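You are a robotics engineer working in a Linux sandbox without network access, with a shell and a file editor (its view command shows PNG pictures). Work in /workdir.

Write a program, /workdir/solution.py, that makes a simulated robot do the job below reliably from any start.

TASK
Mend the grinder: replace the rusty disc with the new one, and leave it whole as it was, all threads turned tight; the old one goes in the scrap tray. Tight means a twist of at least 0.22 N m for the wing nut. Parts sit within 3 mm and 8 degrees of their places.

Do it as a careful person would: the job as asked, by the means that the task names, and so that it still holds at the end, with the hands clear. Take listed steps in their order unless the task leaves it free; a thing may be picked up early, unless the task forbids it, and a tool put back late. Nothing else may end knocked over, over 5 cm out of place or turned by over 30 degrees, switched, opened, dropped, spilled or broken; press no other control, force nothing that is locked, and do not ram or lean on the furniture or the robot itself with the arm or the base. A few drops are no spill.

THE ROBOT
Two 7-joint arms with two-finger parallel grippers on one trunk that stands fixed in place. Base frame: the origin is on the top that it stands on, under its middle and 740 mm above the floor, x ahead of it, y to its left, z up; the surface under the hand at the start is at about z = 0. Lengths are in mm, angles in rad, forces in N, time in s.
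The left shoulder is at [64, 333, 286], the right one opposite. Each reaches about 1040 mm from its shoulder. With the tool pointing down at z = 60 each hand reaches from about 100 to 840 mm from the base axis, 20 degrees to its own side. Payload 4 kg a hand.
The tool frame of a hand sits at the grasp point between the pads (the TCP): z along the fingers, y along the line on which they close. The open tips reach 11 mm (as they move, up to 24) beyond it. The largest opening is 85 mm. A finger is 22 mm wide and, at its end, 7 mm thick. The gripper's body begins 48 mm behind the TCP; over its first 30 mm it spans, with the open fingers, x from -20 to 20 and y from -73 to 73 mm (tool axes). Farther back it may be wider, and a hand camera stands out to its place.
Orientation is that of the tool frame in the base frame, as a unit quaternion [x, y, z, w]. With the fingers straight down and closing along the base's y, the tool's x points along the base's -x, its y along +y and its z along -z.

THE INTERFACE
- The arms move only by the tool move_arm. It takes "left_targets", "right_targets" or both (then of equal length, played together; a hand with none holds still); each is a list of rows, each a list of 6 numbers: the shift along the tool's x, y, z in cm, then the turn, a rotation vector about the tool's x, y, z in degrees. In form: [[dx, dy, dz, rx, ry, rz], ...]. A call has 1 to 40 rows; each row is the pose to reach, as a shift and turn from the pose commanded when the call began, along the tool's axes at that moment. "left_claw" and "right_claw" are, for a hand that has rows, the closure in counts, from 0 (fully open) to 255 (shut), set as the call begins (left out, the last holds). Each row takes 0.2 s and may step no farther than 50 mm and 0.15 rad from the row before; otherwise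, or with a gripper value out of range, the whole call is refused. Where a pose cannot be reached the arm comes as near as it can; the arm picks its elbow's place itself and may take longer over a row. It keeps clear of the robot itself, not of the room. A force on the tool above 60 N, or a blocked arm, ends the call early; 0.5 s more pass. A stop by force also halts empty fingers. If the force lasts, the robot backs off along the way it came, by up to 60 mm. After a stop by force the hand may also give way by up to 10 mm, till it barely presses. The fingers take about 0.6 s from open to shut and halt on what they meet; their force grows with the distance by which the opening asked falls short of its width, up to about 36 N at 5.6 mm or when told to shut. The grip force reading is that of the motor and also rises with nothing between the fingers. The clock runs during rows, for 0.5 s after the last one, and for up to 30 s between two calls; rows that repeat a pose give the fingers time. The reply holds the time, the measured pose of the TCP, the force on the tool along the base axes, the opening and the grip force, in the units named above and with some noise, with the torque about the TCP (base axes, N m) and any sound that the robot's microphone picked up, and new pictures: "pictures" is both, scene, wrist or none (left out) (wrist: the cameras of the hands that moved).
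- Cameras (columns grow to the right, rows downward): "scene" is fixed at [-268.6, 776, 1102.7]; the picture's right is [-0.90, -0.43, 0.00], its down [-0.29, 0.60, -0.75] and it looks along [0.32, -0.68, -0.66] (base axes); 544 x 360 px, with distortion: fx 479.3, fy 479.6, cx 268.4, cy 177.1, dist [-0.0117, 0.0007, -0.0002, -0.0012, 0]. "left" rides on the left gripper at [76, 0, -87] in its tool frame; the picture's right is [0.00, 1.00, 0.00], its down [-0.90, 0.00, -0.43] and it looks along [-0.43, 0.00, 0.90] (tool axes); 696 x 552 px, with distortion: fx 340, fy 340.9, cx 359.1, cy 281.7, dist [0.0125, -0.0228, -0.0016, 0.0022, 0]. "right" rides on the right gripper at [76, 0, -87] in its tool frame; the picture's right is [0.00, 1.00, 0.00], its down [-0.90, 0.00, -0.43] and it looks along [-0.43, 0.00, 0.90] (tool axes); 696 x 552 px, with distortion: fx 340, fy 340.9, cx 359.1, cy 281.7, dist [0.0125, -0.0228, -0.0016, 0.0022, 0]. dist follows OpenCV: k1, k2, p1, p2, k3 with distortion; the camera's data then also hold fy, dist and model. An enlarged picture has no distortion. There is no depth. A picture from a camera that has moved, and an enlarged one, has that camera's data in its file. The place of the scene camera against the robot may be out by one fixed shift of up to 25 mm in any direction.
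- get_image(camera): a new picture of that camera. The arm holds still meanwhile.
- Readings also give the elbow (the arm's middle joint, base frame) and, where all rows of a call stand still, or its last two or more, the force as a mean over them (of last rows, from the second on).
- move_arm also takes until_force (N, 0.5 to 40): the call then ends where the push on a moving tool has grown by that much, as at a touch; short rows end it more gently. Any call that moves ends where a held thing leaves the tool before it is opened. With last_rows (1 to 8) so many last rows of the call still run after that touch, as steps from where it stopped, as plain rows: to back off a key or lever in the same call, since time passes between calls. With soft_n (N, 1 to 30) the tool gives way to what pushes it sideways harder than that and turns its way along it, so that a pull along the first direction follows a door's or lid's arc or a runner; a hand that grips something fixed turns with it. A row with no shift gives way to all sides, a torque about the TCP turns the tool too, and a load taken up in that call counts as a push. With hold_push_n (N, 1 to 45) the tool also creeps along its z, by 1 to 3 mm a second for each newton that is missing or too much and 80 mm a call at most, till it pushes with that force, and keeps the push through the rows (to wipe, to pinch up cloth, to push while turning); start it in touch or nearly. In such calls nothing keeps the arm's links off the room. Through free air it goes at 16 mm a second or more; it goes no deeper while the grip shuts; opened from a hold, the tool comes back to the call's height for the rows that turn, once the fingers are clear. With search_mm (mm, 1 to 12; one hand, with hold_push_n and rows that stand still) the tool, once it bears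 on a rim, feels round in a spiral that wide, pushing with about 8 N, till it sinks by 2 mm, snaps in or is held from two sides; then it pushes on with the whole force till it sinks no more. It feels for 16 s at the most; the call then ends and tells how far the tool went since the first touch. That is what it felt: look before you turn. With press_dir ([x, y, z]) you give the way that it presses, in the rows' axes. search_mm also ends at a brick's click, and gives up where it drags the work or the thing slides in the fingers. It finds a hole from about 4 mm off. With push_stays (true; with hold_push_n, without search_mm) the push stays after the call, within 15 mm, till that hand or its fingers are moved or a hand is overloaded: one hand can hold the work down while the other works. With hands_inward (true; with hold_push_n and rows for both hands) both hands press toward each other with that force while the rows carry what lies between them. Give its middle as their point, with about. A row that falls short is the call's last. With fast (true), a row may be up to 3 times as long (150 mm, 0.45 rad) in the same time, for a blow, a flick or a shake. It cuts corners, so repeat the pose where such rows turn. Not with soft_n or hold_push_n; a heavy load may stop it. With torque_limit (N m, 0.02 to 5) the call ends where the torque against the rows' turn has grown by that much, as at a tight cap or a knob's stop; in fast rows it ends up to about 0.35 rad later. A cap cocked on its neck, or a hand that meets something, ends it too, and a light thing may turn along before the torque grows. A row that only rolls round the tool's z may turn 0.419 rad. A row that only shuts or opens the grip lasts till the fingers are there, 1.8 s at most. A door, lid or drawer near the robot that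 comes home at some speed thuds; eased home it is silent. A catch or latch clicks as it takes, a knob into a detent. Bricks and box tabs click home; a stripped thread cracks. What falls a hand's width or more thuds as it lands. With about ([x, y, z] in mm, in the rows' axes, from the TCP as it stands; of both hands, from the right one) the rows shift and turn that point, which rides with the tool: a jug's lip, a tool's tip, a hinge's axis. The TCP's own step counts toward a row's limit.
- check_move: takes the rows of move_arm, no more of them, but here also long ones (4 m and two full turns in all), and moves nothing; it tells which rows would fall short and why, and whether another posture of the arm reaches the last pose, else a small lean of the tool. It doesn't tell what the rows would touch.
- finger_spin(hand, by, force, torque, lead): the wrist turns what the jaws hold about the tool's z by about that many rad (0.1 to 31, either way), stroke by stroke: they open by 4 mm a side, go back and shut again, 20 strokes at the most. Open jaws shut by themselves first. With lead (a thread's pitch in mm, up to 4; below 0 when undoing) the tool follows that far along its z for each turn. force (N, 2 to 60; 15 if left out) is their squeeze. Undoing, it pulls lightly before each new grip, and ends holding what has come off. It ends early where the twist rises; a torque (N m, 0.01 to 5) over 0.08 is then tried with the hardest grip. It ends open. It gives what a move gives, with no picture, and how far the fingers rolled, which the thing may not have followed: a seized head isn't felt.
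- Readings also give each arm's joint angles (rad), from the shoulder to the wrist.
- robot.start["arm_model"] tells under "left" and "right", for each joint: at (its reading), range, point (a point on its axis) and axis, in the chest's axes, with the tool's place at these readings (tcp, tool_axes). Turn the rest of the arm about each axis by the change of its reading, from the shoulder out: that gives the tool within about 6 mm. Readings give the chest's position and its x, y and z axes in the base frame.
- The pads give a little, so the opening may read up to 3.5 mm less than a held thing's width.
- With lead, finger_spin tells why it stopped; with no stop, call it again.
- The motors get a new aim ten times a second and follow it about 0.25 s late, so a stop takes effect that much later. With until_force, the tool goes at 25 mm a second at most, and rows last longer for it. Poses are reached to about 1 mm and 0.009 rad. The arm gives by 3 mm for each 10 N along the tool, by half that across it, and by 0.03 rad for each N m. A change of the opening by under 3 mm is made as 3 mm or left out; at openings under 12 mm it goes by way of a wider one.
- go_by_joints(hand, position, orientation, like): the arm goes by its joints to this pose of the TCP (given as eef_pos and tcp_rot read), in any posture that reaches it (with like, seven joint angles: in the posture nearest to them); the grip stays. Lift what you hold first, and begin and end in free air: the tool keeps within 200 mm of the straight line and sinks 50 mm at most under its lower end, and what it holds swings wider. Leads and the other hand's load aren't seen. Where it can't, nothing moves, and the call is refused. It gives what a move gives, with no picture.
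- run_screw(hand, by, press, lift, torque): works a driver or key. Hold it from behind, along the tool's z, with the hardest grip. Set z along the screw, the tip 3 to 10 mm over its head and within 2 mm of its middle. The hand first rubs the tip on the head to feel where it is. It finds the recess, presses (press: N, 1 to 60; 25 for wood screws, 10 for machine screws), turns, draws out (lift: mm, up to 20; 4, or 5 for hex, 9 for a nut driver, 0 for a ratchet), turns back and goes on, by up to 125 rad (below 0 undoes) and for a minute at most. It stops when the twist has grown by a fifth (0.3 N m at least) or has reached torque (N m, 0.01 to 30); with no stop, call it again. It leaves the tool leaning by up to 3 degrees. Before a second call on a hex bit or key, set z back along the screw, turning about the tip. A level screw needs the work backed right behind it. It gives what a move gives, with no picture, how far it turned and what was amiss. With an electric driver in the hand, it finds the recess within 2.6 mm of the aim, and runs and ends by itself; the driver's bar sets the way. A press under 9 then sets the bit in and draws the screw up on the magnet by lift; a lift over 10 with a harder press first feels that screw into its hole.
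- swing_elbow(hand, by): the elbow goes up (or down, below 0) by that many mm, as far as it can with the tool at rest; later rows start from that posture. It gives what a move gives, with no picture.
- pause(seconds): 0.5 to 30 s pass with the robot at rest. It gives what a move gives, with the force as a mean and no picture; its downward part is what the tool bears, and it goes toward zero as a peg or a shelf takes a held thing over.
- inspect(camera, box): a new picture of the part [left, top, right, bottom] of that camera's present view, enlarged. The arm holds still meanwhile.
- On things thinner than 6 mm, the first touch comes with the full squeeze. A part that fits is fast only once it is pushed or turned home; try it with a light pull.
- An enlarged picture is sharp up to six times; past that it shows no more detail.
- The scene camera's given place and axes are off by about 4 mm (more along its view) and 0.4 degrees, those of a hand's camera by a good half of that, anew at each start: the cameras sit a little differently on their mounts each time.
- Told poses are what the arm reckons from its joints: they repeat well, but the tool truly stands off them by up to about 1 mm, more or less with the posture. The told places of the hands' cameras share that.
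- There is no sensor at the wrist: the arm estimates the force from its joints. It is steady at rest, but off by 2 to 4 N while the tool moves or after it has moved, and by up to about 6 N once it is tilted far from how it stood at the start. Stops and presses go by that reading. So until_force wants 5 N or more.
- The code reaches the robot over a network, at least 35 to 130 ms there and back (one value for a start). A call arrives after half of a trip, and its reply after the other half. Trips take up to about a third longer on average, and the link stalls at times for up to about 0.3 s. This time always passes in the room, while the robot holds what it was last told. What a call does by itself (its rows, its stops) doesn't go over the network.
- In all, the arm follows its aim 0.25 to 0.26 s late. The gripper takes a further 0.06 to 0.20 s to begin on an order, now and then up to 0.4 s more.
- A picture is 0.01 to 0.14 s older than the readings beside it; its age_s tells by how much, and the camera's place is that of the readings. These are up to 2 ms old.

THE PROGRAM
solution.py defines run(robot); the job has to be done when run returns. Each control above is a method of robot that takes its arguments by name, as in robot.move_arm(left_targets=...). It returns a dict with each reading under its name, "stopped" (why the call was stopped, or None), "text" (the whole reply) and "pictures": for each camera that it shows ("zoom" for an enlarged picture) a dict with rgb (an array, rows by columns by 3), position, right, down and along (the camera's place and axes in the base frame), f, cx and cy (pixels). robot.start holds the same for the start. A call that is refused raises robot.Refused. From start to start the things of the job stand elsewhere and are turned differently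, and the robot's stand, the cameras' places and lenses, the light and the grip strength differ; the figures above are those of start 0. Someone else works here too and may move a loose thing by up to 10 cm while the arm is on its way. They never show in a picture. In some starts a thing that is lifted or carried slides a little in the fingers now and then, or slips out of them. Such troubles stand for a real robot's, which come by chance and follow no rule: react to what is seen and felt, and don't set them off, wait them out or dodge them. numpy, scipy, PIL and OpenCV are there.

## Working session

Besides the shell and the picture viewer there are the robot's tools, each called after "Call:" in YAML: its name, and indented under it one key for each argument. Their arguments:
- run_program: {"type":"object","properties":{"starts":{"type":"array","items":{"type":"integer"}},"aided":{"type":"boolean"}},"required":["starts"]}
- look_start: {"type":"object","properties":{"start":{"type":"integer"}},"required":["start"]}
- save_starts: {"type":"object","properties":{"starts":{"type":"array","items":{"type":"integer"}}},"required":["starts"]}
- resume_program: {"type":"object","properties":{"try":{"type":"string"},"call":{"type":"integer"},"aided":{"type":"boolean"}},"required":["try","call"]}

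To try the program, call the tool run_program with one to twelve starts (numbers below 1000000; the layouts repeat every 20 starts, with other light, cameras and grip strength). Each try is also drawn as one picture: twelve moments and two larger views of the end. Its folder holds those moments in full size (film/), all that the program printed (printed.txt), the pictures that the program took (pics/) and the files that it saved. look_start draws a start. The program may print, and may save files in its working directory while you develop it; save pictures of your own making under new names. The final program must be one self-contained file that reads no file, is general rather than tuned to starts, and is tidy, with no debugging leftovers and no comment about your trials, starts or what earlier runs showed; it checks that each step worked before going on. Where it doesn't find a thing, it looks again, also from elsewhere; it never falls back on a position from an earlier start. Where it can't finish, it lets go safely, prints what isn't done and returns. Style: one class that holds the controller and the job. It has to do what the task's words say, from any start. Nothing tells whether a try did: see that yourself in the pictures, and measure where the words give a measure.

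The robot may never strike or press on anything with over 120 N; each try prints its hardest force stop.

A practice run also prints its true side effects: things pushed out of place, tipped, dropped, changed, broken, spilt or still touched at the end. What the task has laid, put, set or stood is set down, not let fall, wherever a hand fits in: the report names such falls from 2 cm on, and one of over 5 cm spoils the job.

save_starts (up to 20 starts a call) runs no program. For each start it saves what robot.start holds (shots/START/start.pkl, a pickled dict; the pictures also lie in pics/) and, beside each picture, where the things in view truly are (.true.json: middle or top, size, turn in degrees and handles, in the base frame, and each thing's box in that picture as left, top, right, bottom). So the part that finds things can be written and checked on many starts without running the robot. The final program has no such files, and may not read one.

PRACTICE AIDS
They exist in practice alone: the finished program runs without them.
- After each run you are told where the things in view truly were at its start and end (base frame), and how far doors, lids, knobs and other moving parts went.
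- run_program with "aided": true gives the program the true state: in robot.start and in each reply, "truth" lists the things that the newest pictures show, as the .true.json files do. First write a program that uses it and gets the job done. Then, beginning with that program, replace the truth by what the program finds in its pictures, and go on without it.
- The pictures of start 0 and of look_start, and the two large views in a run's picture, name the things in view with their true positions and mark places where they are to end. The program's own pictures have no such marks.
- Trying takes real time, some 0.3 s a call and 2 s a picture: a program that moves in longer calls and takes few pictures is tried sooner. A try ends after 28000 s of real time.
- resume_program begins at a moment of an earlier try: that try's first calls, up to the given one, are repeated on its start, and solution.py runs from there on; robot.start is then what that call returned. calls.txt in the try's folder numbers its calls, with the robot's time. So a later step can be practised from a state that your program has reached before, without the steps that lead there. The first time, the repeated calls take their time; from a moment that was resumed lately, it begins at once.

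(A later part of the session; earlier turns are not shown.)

```bash
cd /workdir && cat src/c_motion.py
```

```text
def make_holds(z, width, depth, yaws, leans):
    """Ways to hold a part with the finger tips that far past the point at height z of its axis.

    Each has the hand's pose in the part's frame and the opening that holds the part. Only a
    straight one, with the hand right behind the part, serves to fit it.
    """
    return [{"pose": backed(pose_at(z=z, yaw=yaw, pitch=lean), tip_reach(width) - depth), "point": (0, 0, z),
             "width": width, "straight": lean == 0 and 0 in yaws} for yaw in yaws for lean in leans]


def make_part(name, shape, marks, period, radius, seat=None, holds=(), rolls=(0,), peek=(0, 0, 0)):
    """What is known of a thing.

    marks: a colour with points that a picture shows in it, and the same for its surroundings;
    period: the turn after which it looks the same; seat: its place on the grinder; rolls: how it
    can come to rest; peek: where the hand waits, from the seat, to see past it.
    """
    rests = [grounded(shape, pose_at(roll=roll)) for roll in rolls]
    rests = [shifted(rest, y=-moved(rest, marks[0][1])[:, 1].mean()) for rest in rests]
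    return {"name": name, "kind": name.split()[-1], "shape": shape, "marks": marks, "period": period,
            "radius": radius, "seat": seat, "holds": holds, "rests": rests, "peek": peek,
            "pose": None, "mounted": False, "lost": False, "grasp": None}


def make_nut(name, x):
    marks = [("metal", np.vstack([ring(5.5, 8, sides=8), block((-17, -12, 12, 17), (0,), (12, 18))])),
             ("plain", np.vstack([block((-20, -8, 8, 20), (-19, 19), (5,)),
                                  block((-32, 32), (-6, 6), (10,))]))]
    holds = (make_holds(7, NUT_WIDTH, 5.1, (0, 180), (0, -20, 20, -40, 40))
             + make_holds(15, 41.8, 8, (90, 270), range(-180, 180, 10)))
    return make_part(name, nut_shape(), marks, 180, 21, pose_at(x, 0, NUT_Z), holds, (0, 118), (20, 0, 25))


def make_bridge():
    marks = [("metal", block(np.linspace(-80, 80, 11), (-7, 0, 7), (6,))),
             ("plain", np.vstack([block((-80, -55, -30, 30, 55, 80), (-22, 22), (5,)),
                                  block((-96, 96), (-8, 0, 8), (5,))]))]
    holds = (make_holds(40, 7.7, 14.5, (0, 180), (0, -20, 20))
             + make_holds(40, 32, 10, (90, 270), range(-120, 121, 10)))
    return make_part("bridge", bridge_shape(), marks, 180, 87, pose_at(z=BRIDGE_Z), holds, (0, 90), (0, 30, 38))


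def make_disc(name, colour):
    marks = [(colour, np.vstack([ring(24, 11, sides=8), ring(41, 7, sides=16)])),
             ("plain", ring(57, 4, sides=24))]
    holds = make_holds(24, 29.7, 8.4, range(0, 360, 30), (0, -20, 20))
    return make_part(name, disc_shape(), marks, 90, 48, pose_at(z=DISC_Z), holds, peek=(55, 0, 65))


def make_tray():
    def border(x, y, z):
        return np.vstack([block(np.linspace(-x, x, 5), (-y, y), (z,)),
                          block((-x, x), np.linspace(-y, y, 5)[1:-1], (z,))])

    marks = [("red", border(74, 64, 35)), ("not red", border(100, 90, 25))]
    return make_part("scrap tray", tray_shape(), marks, 180, 113)


def make_grinder():
    """The whole grinder as it stands at the start."""
    shape = union((frame_shape(), np.eye(4)), (disc_shape(), pose_at(z=DISC_Z)),
                  (bridge_shape(), pose_at(z=BRIDGE_Z)))
    marks = [("rust", block((-22, -8, 8, 22), (-36, -27, 27, 36), (110,))),
             ("metal", block(np.linspace(-80, 80, 11), (-6, 6), (138,)))]
    return {**make_part("grinder", shape, marks, 180, 125), "rests": [np.eye(4)]}


# ---------------------------------------------------------------- the robot

HANDS = ("left", "right")
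OPEN, AJAR, SHUT = 85, 55, 0
CELL = 10.0
LAYERS = np.arange(5.0, 290.0, 20.0)
CORNER = np.array([-400.0, -900.0])
CELLS = (135, 180)
ON_A_PLANE = (3, 3, 0.3, 0.1, 0.1, 8)
ANYHOW = (3, 3, 3, 6, 6, 8)


class GrinderMender:
    """Controller of the two arms, their eyes and the job."""

    def __init__(self, robot):
        self.robot = robot
        self.state = robot.start
        self.aim = {hand: self.hand_pose(hand) for hand in HANDS}
        self.base, self.sense = {}, {}
        for hand in HANDS:
            model = robot.start["arm_model"][hand]
            self.base[hand] = np.add(model["point"][0], robot.start["chest position"])[:2]
            self.sense[hand] = np.sign(model["axis"][6][2])
        self.posts = [np.zeros(2), *self.base.values()]
        self.mount, self.correction, self.wood = {}, {}, {}
        cells = np.stack(np.meshgrid(*map(np.arange, CELLS), indexing="ij"), axis=-1)
        self.ground = CORNER + CELL * cells
        self.seen = np.zeros((*CELLS, len(LAYERS)), bool)
        self.free = np.zeros_like(self.seen)
        self.clutter = self.covered = self.margins = None

        self.frame, self.stand = frame_shape(), stand_shape()
        self.trunk = make_shape([turned([(50, 0), (50, 300)], *post, 16) for post in self.posts], spacing=6.0)
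        self.bench, self.plate = slab_shape(3000, 3000, 0), slab_shape(84, 61, 10)
        self.tray_floor = slab_shape(85, 75, TRAY_FLOOR)
        self.grinder, self.tray, self.bridge = make_grinder(), make_tray(), make_bridge()
        self.rusty, self.new = make_disc("rusty disc", "rust"), make_disc("new disc", "metal")
        self.nuts = [make_nut("first wing nut", STUD_X), make_nut("second wing nut", -STUD_X)]
        self.parts = [*self.nuts, self.bridge, self.rusty, self.new]
        for part in (*self.nuts, self.bridge, self.rusty):
            part["mounted"] = True
        self.hand = None
        self.held = None

    # ------------------------------------------------------------ readings

    def hand_pose(self, hand=None):
        hand = hand or self.hand
        tool = pose_at(*self.state[f"{hand}_eef_pos"])
        tool[:3, :3] = Rotation.from_quat(self.state[f"{hand}_tcp_rot"]).as_matrix()
        return tool @ FLIP

    def held_pose(self):
        return self.hand_pose() @ self.held["grasp"]

    def opening(self, hand=None):
        return self.state[f"{hand or self.hand}_opening"]

    def twist(self, hand, pose=None):
        """How far the wrist is rolled from the middle of its range, now or at that pose."""
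        if pose is None:
            return self.sense[hand] * np.degrees(self.state[f"{hand}_joint angles"][6])
        return wrapped(yaw_of(pose) - bearing(self.base[hand], pose[:2, 3]) - 180)

    def twisted(self, hand, point, twist):
        """The upright hand pose at this point that rolls the wrist so far."""
        return pose_at(*point, yaw=bearing(self.base[hand], point) + 180 + twist)

    # ------------------------------------------------------------ what is in the way

    def seat_of(self, part):
        return self.grinder["pose"] @ part["seat"]

    def floors(self):
        """What things can lie on, as (shape, pose), from the lowest up."""
        floors = [(self.bench, np.eye(4)), (self.tray_floor, self.tray["pose"]), (self.plate, self.grinder["pose"])]
        return [floor for floor in floors if floor[1] is not None]

    def floor_level(self, points):
        levels = np.zeros(len(points))
        for shape, pose in self.floors():
            size = shape["bodies"][0].max(axis=0)
            levels[np.all(np.abs(moved(np.linalg.inv(pose), points)[:, :2]) < size[:2], axis=1)] = size[2]
        return levels

    def metalwork(self, but=None):
        """The grinder and its parts where they are known to be, as (shape, pose)."""
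        things = [(part["shape"], part["pose"]) for part in self.parts
                  if part is not but and part is not self.held and not part["lost"]]
        things += [(self.frame, self.grinder["pose"]), (self.stand, self.grinder["pose"])]
        return [thing for thing in things if thing[1] is not None and but is not self.grinder]

    def obstacles(self, but=None):
        known = self.tray is not but and self.tray["pose"] is not None
        return self.metalwork(but) + [(self.tray["shape"], self.tray["pose"])] * known

    @staticmethod
    def cells_of(points):
        cells = np.round((np.asarray(points)[..., :2] - CORNER) / CELL).astype(np.int32)
        return np.clip(cells, 0, np.array(CELLS, np.int32) - 1)

    def on_map(self, values, points):
        cells = self.cells_of(points)
        return values[cells[..., 0], cells[..., 1]]

    def highest(self, heights, points, radius):
        """The map's greatest height within this distance of each point."""
        around = np.vstack([[0, 0, 0], *(ring(r, 0, sides=int(r / 1.5)) for r in np.arange(radius, 5, -10))])
        return self.on_map(heights, np.asarray(points)[..., None, :2] + around[:, :2]).max(axis=-1)

    def skyline(self):
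        """The map of heights with the known things drawn in."""
        heights = np.minimum(self.clutter, LAYERS[-1])
        for shape, pose in self.obstacles():
            for body in shape["bodies"]:
                corners = moved(pose, body)
                outline = cv2.convexHull(self.cells_of(corners)[:, ::-1].copy())
                heights = np.maximum(heights, cv2.fillConvexPoly(np.zeros(CELLS), outline, corners[:, 2].max()))
        return heights

    def safe_levels(self, hand, points):
        """How high the TCP has to be over these points to pass."""
        heights, reach, hang = self.skyline(), 55, 25
        if self.held and hand == self.hand:
            reach = max(reach, self.held["radius"] + 15)
            hang = max(hang, -lowest(self.held["shape"], self.held["grasp"]))
        return np.maximum(self.highest(heights, points, reach) + hang + 15, self.highest(heights, points, 120) - 25)

    def room(self, shape, poses, but=None):
        """How far a shape keeps from all but the floors at these poses, up to 30 mm."""
        things = self.obstacles(but) + [(self.trunk, np.eye(4))]
        least = 30.0
        for pose in poses:
            points = moved(pose, shape["points"])
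            clutter = self.on_map(self.clutter, points)
            least = np.min((points[:, 2] - clutter)[clutter > 0], initial=least)
            least = gap_between(shape, pose, things, least)
            if least < 0:
                break
        return least

    def crowding(self, pose):
        """How far the hand's camera or knuckles would reach into anything at this pose."""
        points = moved(pose, np.vstack([block((-120, -95, -70), (-40, 0, 40), (60,)),
                                        block((-25, 25), (-85, 85), (40,))]))
        posts = np.linalg.norm(np.array(self.posts) - points[1, :2], axis=1).min()
        return np.clip(np.max(self.on_map(self.clutter, points) - points[:, 2]), 0, 150) + max(0.0, 130 - posts)

    # ------------------------------------------------------------ moving

    def rows(self, hand, poses):
        back = FLIP @ np.linalg.inv(self.aim[hand])
        steps = [back @ pose @ FLIP for pose in poses]
        return {f"{hand}_targets": [
            np.r_[step[:3, 3] / 10, Rotation.from_matrix(step[:3, :3]).as_rotvec(degrees=True)].tolist()
            for step in steps]}

    def play(self, poses, opening=None, hand=None, **options):
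        """Take a hand through these poses. Returns why it stopped short, or None."""
        hand = hand or self.hand
        if opening is not None:
            options[f"{hand}_claw"] = round(255 * (1 - opening / OPEN))
        for first in range(0, len(poses), 40):
            chunk = poses[first:first + 40]
            self.state = self.robot.move_arm(**self.rows(hand, chunk), **options)
            self.aim[hand] = chunk[-1]
            stop = self.state["stopped"] or ("out of reach" in self.state["text"] and "out of reach")
            if stop or "hold_push_n" in options:
                self.aim[hand] = self.hand_pose(hand)
            if self.held and self.opening() < 1.5:
                raise RuntimeError(f"the {self.lose()['name']} slipped out of the fingers")
            if stop:
                return stop
        return None

    def lose(self):
        """Note that the held part is no longer in the hand and has to be looked for."""
        part = self.held
        part["pose"], part["lost"], self.held = self.held_pose(), True, None
        return part

    def follow(self, poses, opening=None, hand=None):
        stop = self.play(poses, opening, hand)
        if stop:
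            raise RuntimeError(f"the arm did not get through ({stop})")

    def go(self, pose, opening=None, step=45.0):
        self.follow(glide(self.aim[self.hand], pose, step), opening)

    def rise(self, by, step=20.0):
        self.go(shifted(self.aim[self.hand], z=by), step=step)

    def back_off(self, by, step=20.0):
        self.go(backed(self.aim[self.hand], by), step=step)

    def grip(self, opening):
        self.follow([self.aim[self.hand]], opening)

    def settle(self, pose, opening=None):
        """Go to a pose and correct what the readings show to be left over at the finger tips."""
        self.go(pose, opening, step=25.0)
        for _ in range(3):
            miss = moved(pose, [0, 0, -25]) - moved(self.hand_pose(), [0, 0, -25])
            if np.linalg.norm(miss * [1, 1, 0.4]) < 0.55 or np.linalg.norm(miss) > 4:
                break
            self.go(shifted(self.aim[self.hand], *0.7 * miss))

    def feel(self, pose, force):
        """Go gently toward a pose till something bears on the hand. Returns how far it stays short."""
        aim = self.aim[self.hand]
        self.play(glide(aim, pose, max(2.0, np.linalg.norm(pose[:3, 3] - aim[:3, 3]) / 24)), until_force=force)
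        return float(np.linalg.norm(pose[:3, 3] - self.hand_pose()[:3, 3]))

    def lower(self, depth, force):
        return self.feel(shifted(self.aim[self.hand], z=-depth), force)

    def rolled(self, start, angle):
        """Poses that roll the hand about its own axis."""
        count = max(1, int(np.ceil(abs(angle) / 10.01)))
        return [start @ pose_at(yaw=angle * k / count) for k in range(1, count + 1)]

    def track(self, start, end, count=2):
        """A level way between two points that bends round the trunk and the arms' bases."""
        points = np.linspace(start, end, max(count, int(np.linalg.norm(end - start) // 28) + 2))
        for post in self.posts:
            keep = min(230.0, np.linalg.norm(start - post), np.linalg.norm(end - post))
            away = points - post
            distance = np.linalg.norm(away, axis=1, keepdims=True) + 1e-6
            points = post + away * np.maximum(1, keep / distance)
        return points

    def route(self, hand, goal):
        """Poses that take a hand to the goal, upright and no higher than the way calls for."""
        start = self.aim[hand]
        sweep = wrapped(bearing(self.base[hand], goal[:2, 3]) - bearing(self.base[hand], start[:2, 3]))
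        twist = self.twist(hand) if tilt_of(start) < 10 else self.twist(hand, start)
        turn = self.twist(hand, goal) - twist + sweep
        turn += wrapped(yaw_of(goal) - yaw_of(start) - turn)
        track = self.track(start[:2, 3], goal[:2, 3], int(abs(turn) / 7.9) + 2)
        levels = np.maximum(self.safe_levels(hand, track), min(start[2, 3], goal[2, 3]))
        levels[[0, -1]] = np.maximum(levels[[0, -1]], [start[2, 3], goal[2, 3]])
        heights = np.max(levels - 1.2 * np.linalg.norm(track[:, None] - track, axis=2), axis=1)
        marks = [start, shifted(start, z=heights[0] - start[2, 3])]
        marks += [pose_at(*point, z, yaw_of(start) + turn * share)
                  for point, z, share in zip(track, heights, np.linspace(0, 1, len(track)))]
        marks += [shifted(goal, z=heights[-1] - goal[2, 3]), goal]
        poses = [start]
        for mark in marks:
            if np.linalg.norm(mark[:3, 3] - poses[-1][:3, 3]) > 1 or angle_between(mark, poses[-1]) > 2:
                poses += glide(poses[-1], mark)
        return poses[1:] + [goal]

    def travel(self, goal, opening=None, hand=None):
        self.follow(self.route(hand or self.hand, goal), opening, hand)

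    def reachable(self, hand, poses):
        picked = poses[::-1][::len(poses) // 40 + 1][::-1]
        try:
            return "every row is in reach" in self.robot.check_move(**self.rows(hand, picked))["text"]
        except self.robot.Refused:
            return False

    def choose(self, hand, options, limit=14):
        """The cheapest of the (cost, poses, ...) options whose poses the hand can go through."""
        def cost(option):
            twist = self.twist(hand, option[1][0])
            return (option[0] + 0.1 * abs(twist - self.twist(hand)) + 0.1 * abs(twist)
                    + 3 * max(0, abs(twist) - 145) + 3 * max(map(self.crowding, option[1][::3])))

        for option in sorted(options, key=cost)[:limit]:
            self.make_room(hand, option[1])
            if self.reachable(hand, self.route(hand, option[1][0]) + option[1][1:]):
                return option
        return None

    def make_room(self, hand, poses):
        """Move the other hand up and away from where this one is going to work."""
        idle = HANDS[1 - HANDS.index(hand)]
        shares = np.linspace(0.4, 1, 5)[:, None]
        base, now = self.base[idle], self.aim[idle][:2, 3]
        places = [backed(pose, by)[:2, 3] for pose in (self.aim[hand], poses[0], poses[-1]) for by in (0, 310)]
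        work = np.vstack([self.base[hand] + shares * (place - self.base[hand]) for place in places])

        def room(point):
            arm = base + shares * (point - base)
            return min(320.0, np.linalg.norm(arm[:, None] - work, axis=2).min())

        options = []
        for radius in (150, 230, 320):
            for point in base + ring(radius, 0, sides=24)[:, :2]:
                if room(point) > room(now) + 35 and np.linalg.norm(point) > 200 and abs(bearing(base, point)) < 140:
                    walls = self.highest(self.clutter, self.track(now, point), 115) > LAYERS[-1]
                    if not walls[np.argmin(walls):].any():
                        pose = self.twisted(idle, (*point, 480), np.clip(self.twist(idle), -150, 150))
                        options.append((0.15 * np.linalg.norm(point - now) - room(point), pose))
        for _, pose in sorted(options, key=lambda option: option[0])[:8]:
            if self.reachable(idle, self.route(idle, pose)):
                return self.travel(pose, hand=idle)

    def hands_for(self, places):
        """The hands, that one first which lies best for these places."""
        def strain(hand):
            reach = np.linalg.norm(np.array(places) - self.base[hand], axis=1)
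            awkward = np.maximum(0, reach - 560) + 4 * np.maximum(0, 225 - reach)
            return np.max(0.2 * reach + awkward) - 60 * (hand == self.hand)

        return [self.hand] if self.held else sorted(HANDS, key=strain)
```

```bash
cd /workdir && cat src/d_vision.py src/e_find.py
```

```text
    # ------------------------------------------------------------ pictures

    def make_view(self, picture, hand=None):
        """An undistorted picture with its camera; a hand's camera gets its calibration."""
        rgb = np.ascontiguousarray(picture["rgb"])
        matrix = np.array([[picture["f"], 0, picture["cx"]],
                           [0, picture.get("fy", picture["f"]), picture["cy"]], [0, 0, 1]])
        if "dist" in picture:
            rgb = cv2.undistort(rgb, matrix, np.array(picture["dist"], float))
        camera = np.eye(4)
        axes = np.c_[picture["right"], picture["down"], picture["along"]]
        camera[:3, :3] = Rotation.from_matrix(axes).as_matrix()
        camera[:3, 3] = picture["position"]
        view = {"rgb": rgb.astype(np.float32), "matrix": matrix, "camera": camera, "blockers": []}
        if hand in self.mount:
            view["camera"] = camera @ self.correction[hand]
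            view["tool"] = view["camera"] @ np.linalg.inv(self.mount[hand])
            planes = [ConvexHull(body).equations for body in gripper_bodies(self.opening(hand))]
            view["blockers"] = [({"planes": planes}, view["tool"])]
        return view

    @staticmethod
    def project(view, points):
        """Pixels and depths of points of the base frame."""
        local = (np.asarray(points, float) - view["camera"][:3, 3]) @ view["camera"][:3, :3]
        depth = np.maximum(local[..., 2], 1e-3)
        return (local[..., :2] / depth[..., None] * np.diag(view["matrix"])[:2]
                + view["matrix"][:2, 2]), depth

    @staticmethod
    def hidden(eye, points, things):
        """Which points have one of the (shape, pose) things between them and the eye."""
        result = np.zeros(len(points), bool)
        for shape, pose in things:
            back = np.linalg.inv(pose)
            start = moved(back, points)
            ray = moved(back, eye) - start
            for planes in shape["planes"]:
                height = start @ planes[:, :3].T + planes[:, 3] + 0.1
                slope = ray @ planes[:, :3].T
                cut = -height / np.where(np.abs(slope) < 1e-9, 1e-9, slope)
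                enter = np.where(slope < 0, cut, 0).max(axis=1)
                leave = np.where(slope >= 0, cut, 1).min(axis=1)
                result |= enter < leave
        return result

    def outline(self, view, shape, pose, others=()):
        """Indices of the model's edge samples that this view shows."""
        eye = view["camera"][:3, 3]
        sight = moved(np.linalg.inv(pose), eye) - shape["points"]
        one = np.sum(sight * shape["one"], axis=1) >= 0
        other = np.sum(sight * shape["other"], axis=1) >= 0
        points = moved(pose, shape["points"])
        pixels, _ = self.project(view, points)
        inside = np.all((pixels > 3) & (pixels < np.array(view["rgb"].shape[1::-1]) - 4), axis=1)
        index = np.flatnonzero(inside & ((one != other) | (shape["sharp"] & one)))
        return index[~self.hidden(eye, points[index], [(shape, pose), *others, *view["blockers"]])]

    def edge_search(self, view, shape, pose, reach, others=()):
        """For each visible edge sample, the picture's edges that cross its normal within reach."""
        index = self.outline(view, shape, pose, others)
        if len(index) < 8:
            return None
        points = moved(pose, shape["points"][index])
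        pixels, depth = self.project(view, points)
        along = self.project(view, points + 0.1 * shape["tangents"][index] @ pose[:3, :3].T)[0] - pixels
        scale = view["matrix"][0, 0] / depth
        length = np.linalg.norm(along, axis=1) + 1e-9
        along /= length[:, None]
        normal = along[:, ::-1] * [1, -1]
        span = max(reach * np.median(scale), 3.0)
        stride = max(0.5, span / 24)
        steps = np.arange(-np.ceil(span / stride) - 3, np.ceil(span / stride) + 4) * stride
        profile = 0
        for side in np.array([-1.0, -0.5, 0.0, 0.5, 1.0]) * max(1.0, 0.3 * np.median(scale)):
            at = (pixels + side * along)[:, None] + steps[None, :, None] * normal[:, None]
            at = at.astype(np.float32)
            profile = profile + cv2.remap(view["rgb"], at[..., 0], at[..., 1], cv2.INTER_LINEAR,
                                          borderMode=cv2.BORDER_REPLICATE) / 5
        blur = max(1.0, 0.9 / stride)
        slope = ndimage.gaussian_filter1d(profile, blur, axis=1, order=1, mode="nearest") * blur * 2.5
        grey = slope.mean(axis=2, keepdims=True)
        contrast = np.sqrt(grey[..., 0] ** 2 + 4 * np.mean((slope - grey) ** 2, axis=2))
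        contrast /= 20 + 0.5 * profile.mean(axis=(1, 2))[:, None]
        before, here, after = contrast[:, :-2], contrast[:, 1:-1], contrast[:, 2:]
        peak = (here > before) & (here >= after) & (here > 0.04)
        offset = steps[1:-1] + stride * 0.5 * (before - after) / np.minimum(before - 2 * here + after, -1e-6) * peak
        return {"view": view, "points": shape["points"][index], "pixels": pixels, "normal": normal,
                "scale": scale, "offset": offset, "strength": peak * here / (here + 0.25),
                "weights": shape["weights"][index] * np.minimum(1, length / scale * 10)}

    def support(self, views, shape, pose, others=(), slack=0.35):
        """Share (0 to 1) of the model's visible edges that the pictures bear out."""
        found = total = 0.0
        for view in views:
            seen = self.edge_search(view, shape, pose, 3 * slack, others)
            if seen is not None:
                width = np.maximum(slack * seen["scale"], 0.8)[:, None]
                match = np.minimum(1, 2.5 * seen["strength"]) * np.exp(-0.5 * (seen["offset"] / width) ** 2)
                found += seen["weights"] @ match.max(axis=1)
                total += seen["weights"].sum()
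        return found / total if total else 0.0

    def fit(self, views, shape, pose, spread, reach=4.0, others=(), pivot=None):
        """Move a model onto the pictures' edges.

        spread says how far it may be off: mm along and degrees about the base axes.
        """
        spread = np.array(spread, float) * np.r_[1, 1, 1, np.radians([1, 1, 1])]
        pivot = pose[:3, 3] if pivot is None else pivot
        start, change = pose, np.zeros(6)

        def changed(by):
            motion = np.eye(4)
            motion[:3, :3] = Rotation.from_rotvec(by[3:] * spread[3:]).as_matrix()
            motion[:3, 3] = pivot + by[:3] * spread[:3] - motion[:3, :3] @ pivot
            return motion @ start

        def across(seen, at):
            pixels = self.project(seen["view"], moved(at, seen["points"]))[0]
            return np.sum((pixels - seen["pixels"]) * seen["normal"], axis=1)

        while reach > 0.3:
            searches = [self.edge_search(view, shape, pose, reach, others) for view in views]
            searches = [seen for seen in searches if seen is not None]
            nudged = [changed(change + 0.01 * axis) for axis in np.eye(6)]
            slopes = [np.stack([across(seen, at) for at in nudged], axis=1) / 0.01 for seen in searches]
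            step = np.zeros(6)
            for width in reach * np.array([0.5, 0.5, 0.4, 0.4, 0.3, 0.3]):
                normal_matrix, pull = np.eye(6), -(change + step)
                for seen, slope in zip(searches, slopes):
                    sigma = np.maximum(width * seen["scale"], 0.6)
                    miss = seen["offset"] - (slope @ step)[:, None]
                    belief = seen["strength"] ** 2 * np.exp(-0.5 * (miss / sigma[:, None]) ** 2)
                    belief /= belief.sum(axis=1, keepdims=True) + 0.04
                    weights = 0.3 * seen["weights"] / sigma ** 2
                    normal_matrix += slope.T @ (slope * (weights * belief.sum(axis=1))[:, None])
                    pull += slope.T @ (weights * np.sum(belief * miss, axis=1))
                step += np.linalg.solve(normal_matrix, pull)
            change += step
            pose = changed(change)
            reach *= 0.65
        return pose

    def calibrate(self, hand):
        """Find how a hand's camera really sits from the picture of its open finger pads."""
        if self.opening(hand) < OPEN - 1:
            self.follow([self.aim[hand]], OPEN, hand)
        view = self.make_view(self.robot.get_image(camera=hand)["pictures"][hand])
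        told = np.linalg.inv(self.hand_pose(hand) @ FLIP) @ view["camera"]
        view["camera"] = told
        pads = self.fit([view], pad_shape(), np.eye(4), (2, 2, 2, 0.25, 0.25, 0.25), 6, pivot=told[:3, 3])
        if self.support([view], pad_shape(), pads) < 0.6:
            pads = np.eye(4)
        self.mount[hand] = np.linalg.inv(pads) @ told
        self.correction[hand] = np.linalg.inv(told) @ self.mount[hand]

    def carried(self):
        """The thing in the hand as a list of (shape, pose)."""
        return [(self.held["shape"], self.held_pose())] if self.held else []

    def picture(self, picture, camera):
        """A view in which the working hand's load hides what lies behind it."""
        view = self.make_view(picture, camera)
        if camera == self.hand:
            view["blockers"] += self.carried()
        return view

    def look(self, camera=None):
        """A whole picture, sorted by colour; what it shows of the bench goes into the map."""
        camera = camera or self.hand
        view = self.picture(self.robot.get_image(camera=camera)["pictures"][camera], camera)
        self.sort_colours(view, camera)
        if camera in HANDS:
            self.carve(view)
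        return view

    def close_up(self, points):
        """An enlarged picture of these points from the working hand."""
        whole = self.robot.start["pictures"][self.hand]
        lens = {"camera": self.hand_pose() @ FLIP @ self.mount[self.hand],
                "matrix": np.array([[whole["f"], 0, whole["cx"]], [0, whole["f"], whole["cy"]]])}
        pixels, size = self.project(lens, points)[0], np.array(whole["rgb"].shape[1::-1])
        low, high = np.clip(pixels.min(axis=0) - 12, 0, size), np.clip(pixels.max(axis=0) + 12, 0, size)
        extent = size * np.clip(np.max((high - low) / size), 1 / 6, 1)
        low = np.clip((low + high - extent) / 2, 0, size - extent)
        reply = self.robot.inspect(camera=self.hand, box=[int(edge) for edge in (*low, *low + extent)])
        return self.picture(reply["pictures"]["zoom"], self.hand)

    def sort_colours(self, view, camera):
        """Tell wood, metal, rust and red apart by their tint against the bench's own."""
        logs = np.log(cv2.GaussianBlur(view["rgb"], (0, 0), 0.8) + 4)
        tints = np.stack([logs[..., 0] - logs[..., 1], logs[..., 1] - logs[..., 2], logs.mean(axis=2)])
        like_wood = (np.abs(tints[0] - 0.3) < 0.2) & (np.abs(tints[1] - 0.5) < 0.2) & (tints[2] > 3.7)
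        if like_wood.sum() > self.wood.get(camera, (0,))[0]:
            self.wood[camera] = like_wood.sum(), np.median(tints[:, like_wood], axis=1)
        wood_tint = self.wood[camera][1] if camera in self.wood else np.array([0.28, 0.42, 4.6])
        red, yellow, light = tints - wood_tint[:, None, None]
        colours = {"wood": (np.abs(red) < 0.09) & (yellow > -0.11) & (yellow < 0.25) & (light > -1.1),
                   "metal": (red < -0.15) & (yellow < -0.24) & (light > -1.2),
                   "rust": (red > 0.15) & (red < 0.55) & (yellow < 0.02) & (yellow > -0.4),
                   "red": red > 0.6}
        colours["plain"] = ~colours["metal"] & ~colours["rust"]
        colours["not red"] = ~colours["red"]
        for name, mask in (("bench", colours["wood"]), ("low", ~colours["metal"] & (light > -1.1))):
            colours[name] = ndimage.binary_erosion(ndimage.binary_opening(mask, iterations=6), iterations=2)
        view["colours"], view["clear"] = colours, self.clear_of(view, view["blockers"])

    def clear_of(self, view, things):
        """The pixels that show none of these (shape, pose) things."""
        height, width = view["rgb"].shape[:2]
        rows, columns = np.mgrid[3:height:6, 3:width:6]
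        rays = np.c_[columns.ravel(), rows.ravel(), np.ones(rows.size)] @ np.linalg.inv(view["matrix"]).T
        covered = self.hidden(view["camera"][:3, 3], moved(view["camera"], 2000 * rays), things)
        covered = ndimage.binary_dilation(covered.reshape(rows.shape)).astype(np.uint8)
        return cv2.resize(covered, (width, height), interpolation=cv2.INTER_NEAREST) == 0

    def shows(self, view, colour, points):
        """Which points the picture shows in this colour, and which it shows at all."""
        image = view["colours"][colour]
        pixels = np.round(self.project(view, points)[0]).astype(int)
        inside = np.all((pixels >= 0) & (pixels < image.shape[::-1]), axis=-1)
        pixels[~inside] = 0
        inside &= view["clear"][pixels[..., 1], pixels[..., 0]]
        return image[pixels[..., 1], pixels[..., 0]] & inside, inside

    # ------------------------------------------------------------ the map of the bench

    def carve(self, view):
        """Space is free wherever a picture shows bench behind it or, higher up, floor or tray."""
        for layer, z in enumerate(LAYERS):
            bare, inside = self.shows(view, "bench" if z < 90 else "low",
                                      np.dstack([self.ground, np.full(CELLS, z)]))
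            self.seen[..., layer] |= inside
            self.free[..., layer] |= bare
        self.draw_map()

    def draw_map(self):
        """How high the unknown things stand, where nothing hangs over the bench, how far its edges are."""
        known = [(post, 120) for post in self.posts]
        known += [(thing["pose"][:2, 3], thing["radius"] + 20) for thing in (self.grinder, self.tray, *self.parts)
                  if thing["pose"] is not None and not thing["lost"]]
        self.clutter = np.where(self.free.any(axis=2), LAYERS[self.free.argmax(axis=2)] - LAYERS[0], 1000.0)
        for point, radius in known:
            self.clutter[np.linalg.norm(self.ground - point, axis=2) < radius] = 0
        self.covered = ~self.free[..., 0] | np.any(self.seen & ~self.free, axis=2)
        bench = np.zeros(CELLS, np.uint8)
        bare = np.argwhere(ndimage.binary_opening(self.free[..., 0], iterations=2))
        if len(bare):
            cv2.fillConvexPoly(bench, cv2.convexHull(bare[:, ::-1].astype(np.int32)), 1)
        self.margins = CELL * ndimage.distance_transform_edt(bench)

    # ------------------------------------------------------------ finding things

    def spot(self, view, part, near=None, besides=()):
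        """Where a whole picture shows this thing lying on a floor: (quality, pose)."""
        def match(colour, points):
            right, shown = self.shows(view, colour, places[:, None] + points)
            return right.sum(axis=1) / np.maximum(shown.sum(axis=1), 0.7 * len(points))

        others = self.obstacles(part)
        view = {**view, "clear": view["clear"] & self.clear_of(view, self.metalwork(part))}
        step = np.clip(part["radius"] / 8, 3, 7)
        low, high = CORNER, CORNER + CELL * np.array(CELLS)
        if near is not None:
            low, high = near[:2, 3] - 150, near[:2, 3] + 150
        places = np.stack(np.meshgrid(np.arange(low[0], high[0], step), np.arange(low[1], high[1], step),
                                      [0.0]), axis=-1).reshape(-1, 3)
        places = places[self.on_map(self.margins, places) > 0]
        for point, distance in [(post, 55) for post in self.posts] + [(pose[:2, 3], 20) for pose in besides]:
            places = places[np.linalg.norm(places[:, :2] - point, axis=1) > distance]
        if part["seat"] is not None:
            places[:, 2] = self.floor_level(places)
        (colour, inner), (around, outer) = part["marks"]
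        core = inner[np.argsort(np.linalg.norm(inner[:, :2], axis=1))[:8]]
        places = places[np.max([match(colour, moved(pose_at(yaw=yaw), core)) for yaw in (0, 60, 120)], axis=0) > 0.24]
        turns = [(pose_at(yaw=yaw), rest) for rest in part["rests"]
                 for yaw in range(0, 360 if tilt_of(rest) else 180, 10 if part["period"] == 180 else 360)]
        scores = np.array([match(colour, moved(turn @ rest, inner)) * match(around, moved(turn, outer))
                           for turn, rest in turns])
        best = 0.0, None
        for _ in range(8):
            if not scores.size or scores.max() < max(0.35, best[0]):
                break
            row, index = np.unravel_index(scores.argmax(), scores.shape)
            guess = turns[row][0] @ turns[row][1]
            pose = self.fit([view], part["shape"], shifted(guess, *places[index]),
                            (8, 8, 0.3, 0.1, 0.1, 8), 1.5 * step, others)
            quality = scores.max() * self.support([view], part["shape"], pose, others, 0.8)
            if quality > best[0]:
                best = quality, pose
            alike = [min(angle_between(guess, turn @ rest @ pose_at(yaw=yaw)) for yaw in (0, 180)) < 35
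                     for turn, rest in turns]
            scores[np.ix_(alike, np.linalg.norm(places - places[index], axis=1) < part["radius"] / 2)] = 0
        return best

    def best_turn(self, view, part, pose, others=()):
        """The pose turned about its axis so that it matches the picture best."""
        turns = [pose @ pose_at(yaw=yaw) for yaw in np.arange(0, part["period"], 6)]
        return max(turns, key=lambda turn: self.support([view], part["shape"], turn, others, 0.7))

    def note_pose(self, part, pose):
        """Keep a thing's pose; of those that look the same, the one nearest to the last."""
        alike = [pose @ pose_at(yaw=yaw) for yaw in range(0, 360, part["period"])]
        part["pose"] = min(alike, key=lambda other: angle_between(other, part["pose"]))

    def sight(self, part):
        """Look for a loose thing near where it was and measure it closely."""
        quality, pose = self.spot(self.look(), part, part["pose"])
        if quality < 0.15:
            return False
        shape, others = part["shape"], self.obstacles(part)
        view = self.close_up(moved(pose, shape["points"]))
        middle = moved(pose, part["marks"][0][1]).mean(axis=0)
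        place = pose_at(*middle[:2], lowest(shape, pose), yaw_of(pose))
        guesses = [pose] + [place @ pose_at(yaw=yaw) @ rest for rest in part["rests"] for yaw in (0, 180)]
        pose = max((self.fit([view], shape, guess, ON_A_PLANE, 4, others) for guess in guesses),
                   key=lambda fitted: self.support([view], shape, fitted, others))
        if part["period"] == 90:
            pose = self.fit([view], shape, self.best_turn(view, part, pose, others), ON_A_PLANE, 2, others)
        if self.support([view], shape, pose, others, 0.5) < 0.45:
            return False
        self.note_pose(part, pose)
        return True

    def assembly(self):
        """The grinder's frame with the disc and bridge that are on it now, in its own frame."""
        return union((self.frame, np.eye(4)), *[(part["shape"], part["seat"]) for part in self.parts
                                                if part["mounted"] and part["kind"] != "nut"])

    def place_grinder(self, pose):
        """Keep the grinder's pose, and with it those of the parts on it."""
        self.grinder["pose"] = pose_at(*pose[:2, 3], 0, yaw_of(pose))
        for part in self.parts:
            if part["mounted"] and part["kind"] == "nut" and part["pose"] is not None:
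                part["pose"] = pose_at(*self.seat_of(part)[:2, 3], part["pose"][2, 3], yaw_of(part["pose"]))
            elif part["mounted"]:
                part["pose"] = self.seat_of(part)

    def sight_grinder(self, focus, radius):
        """Measure the grinder anew, as the working hand sees it round this pose."""
        shape = self.assembly()
        others = [(nut["shape"], nut["pose"]) for nut in self.nuts if nut["mounted"]]
        view = self.close_up(moved(focus, turned([(radius, -10), (radius, 25)], sides=12)))
        pose = self.fit([view], shape, self.grinder["pose"], (1.5, 1.5, 0.3, 0.05, 0.05, 0.4), 4, others,
                        pivot=focus[:3, 3])
        if self.support([view], shape, pose, others, 0.5) < 0.4:
            raise RuntimeError("the grinder does not look as it should")
        self.place_grinder(pose)
        return view

    def sight_nut(self, nut):
        """Measure how high a nut sits on its stud and how it is turned."""
        view = self.sight_grinder(self.seat_of(nut), 45)
        others = [(self.assembly(), self.grinder["pose"])]
        pose = self.fit([view], nut["shape"], self.best_turn(view, nut, nut["pose"], others),
                        (0.3, 0.3, 3, 0.2, 0.2, 6), 3, others)
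        if self.support([view], nut["shape"], pose, others, 0.5) < 0.45:
            raise RuntimeError(f"the {nut['name']} is not on its stud")
        nut["pose"] = pose_at(*self.seat_of(nut)[:2, 3], max(NUT_Z, pose[2, 3]), yaw_of(pose))

    def check_grasp(self, spread=(3, 0.5, 3, 1, 8, 8), reach=6):
        """Measure how the held part lies in the fingers; it may have slid or swung there."""
        part = self.held
        view = self.close_up(moved(self.held_pose(), part["shape"]["points"]))
        view["camera"], view["blockers"] = FLIP @ self.mount[self.hand], [(view["blockers"][0][0], FLIP)]
        pivot = pose_at(z=-tip_reach(self.opening()) + 8)
        best = 0.0, None
        for drop, swing in [(0, 0), (6, 0)] + [(2, s * angle) for angle in range(20, 101, 20) for s in (1, -1)]:
            guess = shifted(pivot @ pose_at(pitch=swing) @ np.linalg.inv(pivot) @ part["grasp"], z=-drop)
            grasp = self.fit([view], part["shape"], guess, spread, reach, pivot=pivot[:3, 3])
            best = max(best, (self.support([view], part["shape"], grasp, slack=0.5), grasp), key=lambda one: one[0])
            if best[0] > 0.75:
                break
        if best[0] < 0.4:
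            raise RuntimeError(f"the {part['name']} does not lie well in the fingers")
        part["grasp"] = best[1]

    def survey(self):
        """Find the grinder, the new disc and the tray, and map the room round them."""
        for hand in HANDS:
            self.calibrate(hand)
        views = [self.look(hand) for hand in HANDS]
        for hand in HANDS:
            side = np.sign(self.twist(hand))
            for twist in (50 * side, -70 * side):
                poses = self.rolled(self.aim[hand], twist - self.twist(hand))
                if self.reachable(hand, poses):
                    self.follow(poses, hand=hand)
                    views.append(self.look(hand))
        for thing in (self.grinder, self.new, self.tray):
            quality, pose = self.best_spot(views, thing)
            if quality > 0.33:
                thing["pose"] = pose
            else:
                self.search(thing)
                views.append(self.look())
            if thing is self.grinder:
                pose = self.fit(views, thing["shape"], thing["pose"], (4, 4, 0.3, 0.05, 0.05, 3), 8)
                self.place_grinder(max(pose, pose @ pose_at(yaw=180), key=lambda way: self.support(
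                    views, self.stand, way, [(thing["shape"], way)], 1.0)))
        self.draw_map()
        self.hand = None
        self.hand = self.hands_for([thing["pose"][:2, 3] for thing in (self.grinder, self.new, self.tray)])[0]

    def best_spot(self, views, thing, besides=()):
        return max([(0.0, None)] + [self.spot(view, thing, besides=besides) for view in views],
                   key=lambda found: found[0])

    def stand_at(self, point, poses):
        """Take a hand to the cheapest that it reaches of the (cost, pose) that poses(hand) gives."""
        for hand in self.hands_for([point]):
            option = self.choose(hand, [(cost, [pose]) for cost, pose in poses(hand)], limit=8)
            if option:
                self.hand = hand
                self.travel(option[1][0], None if self.held else OPEN)
                return True
        return False

    def eye_on(self, thing, pose):
        """Bring a hand's camera to where it sees a thing at this pose, past whatever stands near."""
        points = moved(pose, thing["shape"]["points"][::25])

        def poses(hand):
            for back in (0, 60, 120):
                for yaw in range(0, 360, 30):
                    place = moved(pose_at(*pose[:3, 3], yaw), [-back, 0, 0])
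                    level = max(place[2] + 90 + thing["radius"], self.safe_levels(hand, place[None])[0])
                    stand = pose_at(*place[:2], level, yaw)
                    eye = (stand @ FLIP @ self.mount[hand])[:3, 3]
                    blind = self.hidden(eye, points, self.obstacles(thing) + [(self.trunk, np.eye(4))]).mean()
                    yield 400 * blind + 0.2 * back + 0.3 * level, stand

        return self.stand_at(pose[:2, 3], poses)

    def outlooks(self, centre):
        """Sets of pictures of the bench from more and more places, the first from near this point."""
        points = self.ground[self.margins > 150]
        points = points[(points[:, 0] > 150) & (np.linalg.norm(points, axis=1) < 750)]
        for post in self.posts:
            points = points[np.linalg.norm(points - post, axis=1) > 240]
        for count in range(6):
            if not len(points):
                break
            point = points[np.linalg.norm(points - centre, axis=1).argmin()]
            points = points[np.linalg.norm(points - point, axis=1) > 200]
            yield [self.look() for twist in (-120, 0, 120) if self.stand_at(
                point, lambda hand: [(0.0, self.twisted(hand, (*point, 380), twist))])]
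            if count == 0 and self.grinder["pose"] is not None:
                for place in moved(self.grinder["pose"], ring(130, 215, sides=8)):
                    pose = pose_at(*place, bearing(place, self.grinder["pose"][:3, 3]))
                    if self.stand_at(place[:2], lambda hand: [(abs(yaw), pose @ pose_at(yaw=yaw)) for yaw in (0, -30, 30)]):
                        yield [self.look()]

    def search(self, thing):
        """Look all over the bench for a thing, and go close to whatever looks like it."""
        last, thing["lost"], ruled_out = thing["pose"], True, []
        hints = [last if last is not None else self.spot(self.look("scene"), thing)[1], self.grinder["pose"]]
        for views in self.outlooks(next((hint[:2, 3] for hint in hints if hint is not None), (300, 0))):
            for _ in range(3):
                quality, pose = self.best_spot(views, thing, ruled_out)
                if quality < 0.2:
                    break
                thing["pose"] = pose
                if self.eye_on(thing, pose) and self.sight(thing):
                    thing["lost"] = False
                    return self.draw_map()
                thing["pose"] = last
                ruled_out.append(pose)
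        raise RuntimeError(f"could not find the {thing['name']}")
```

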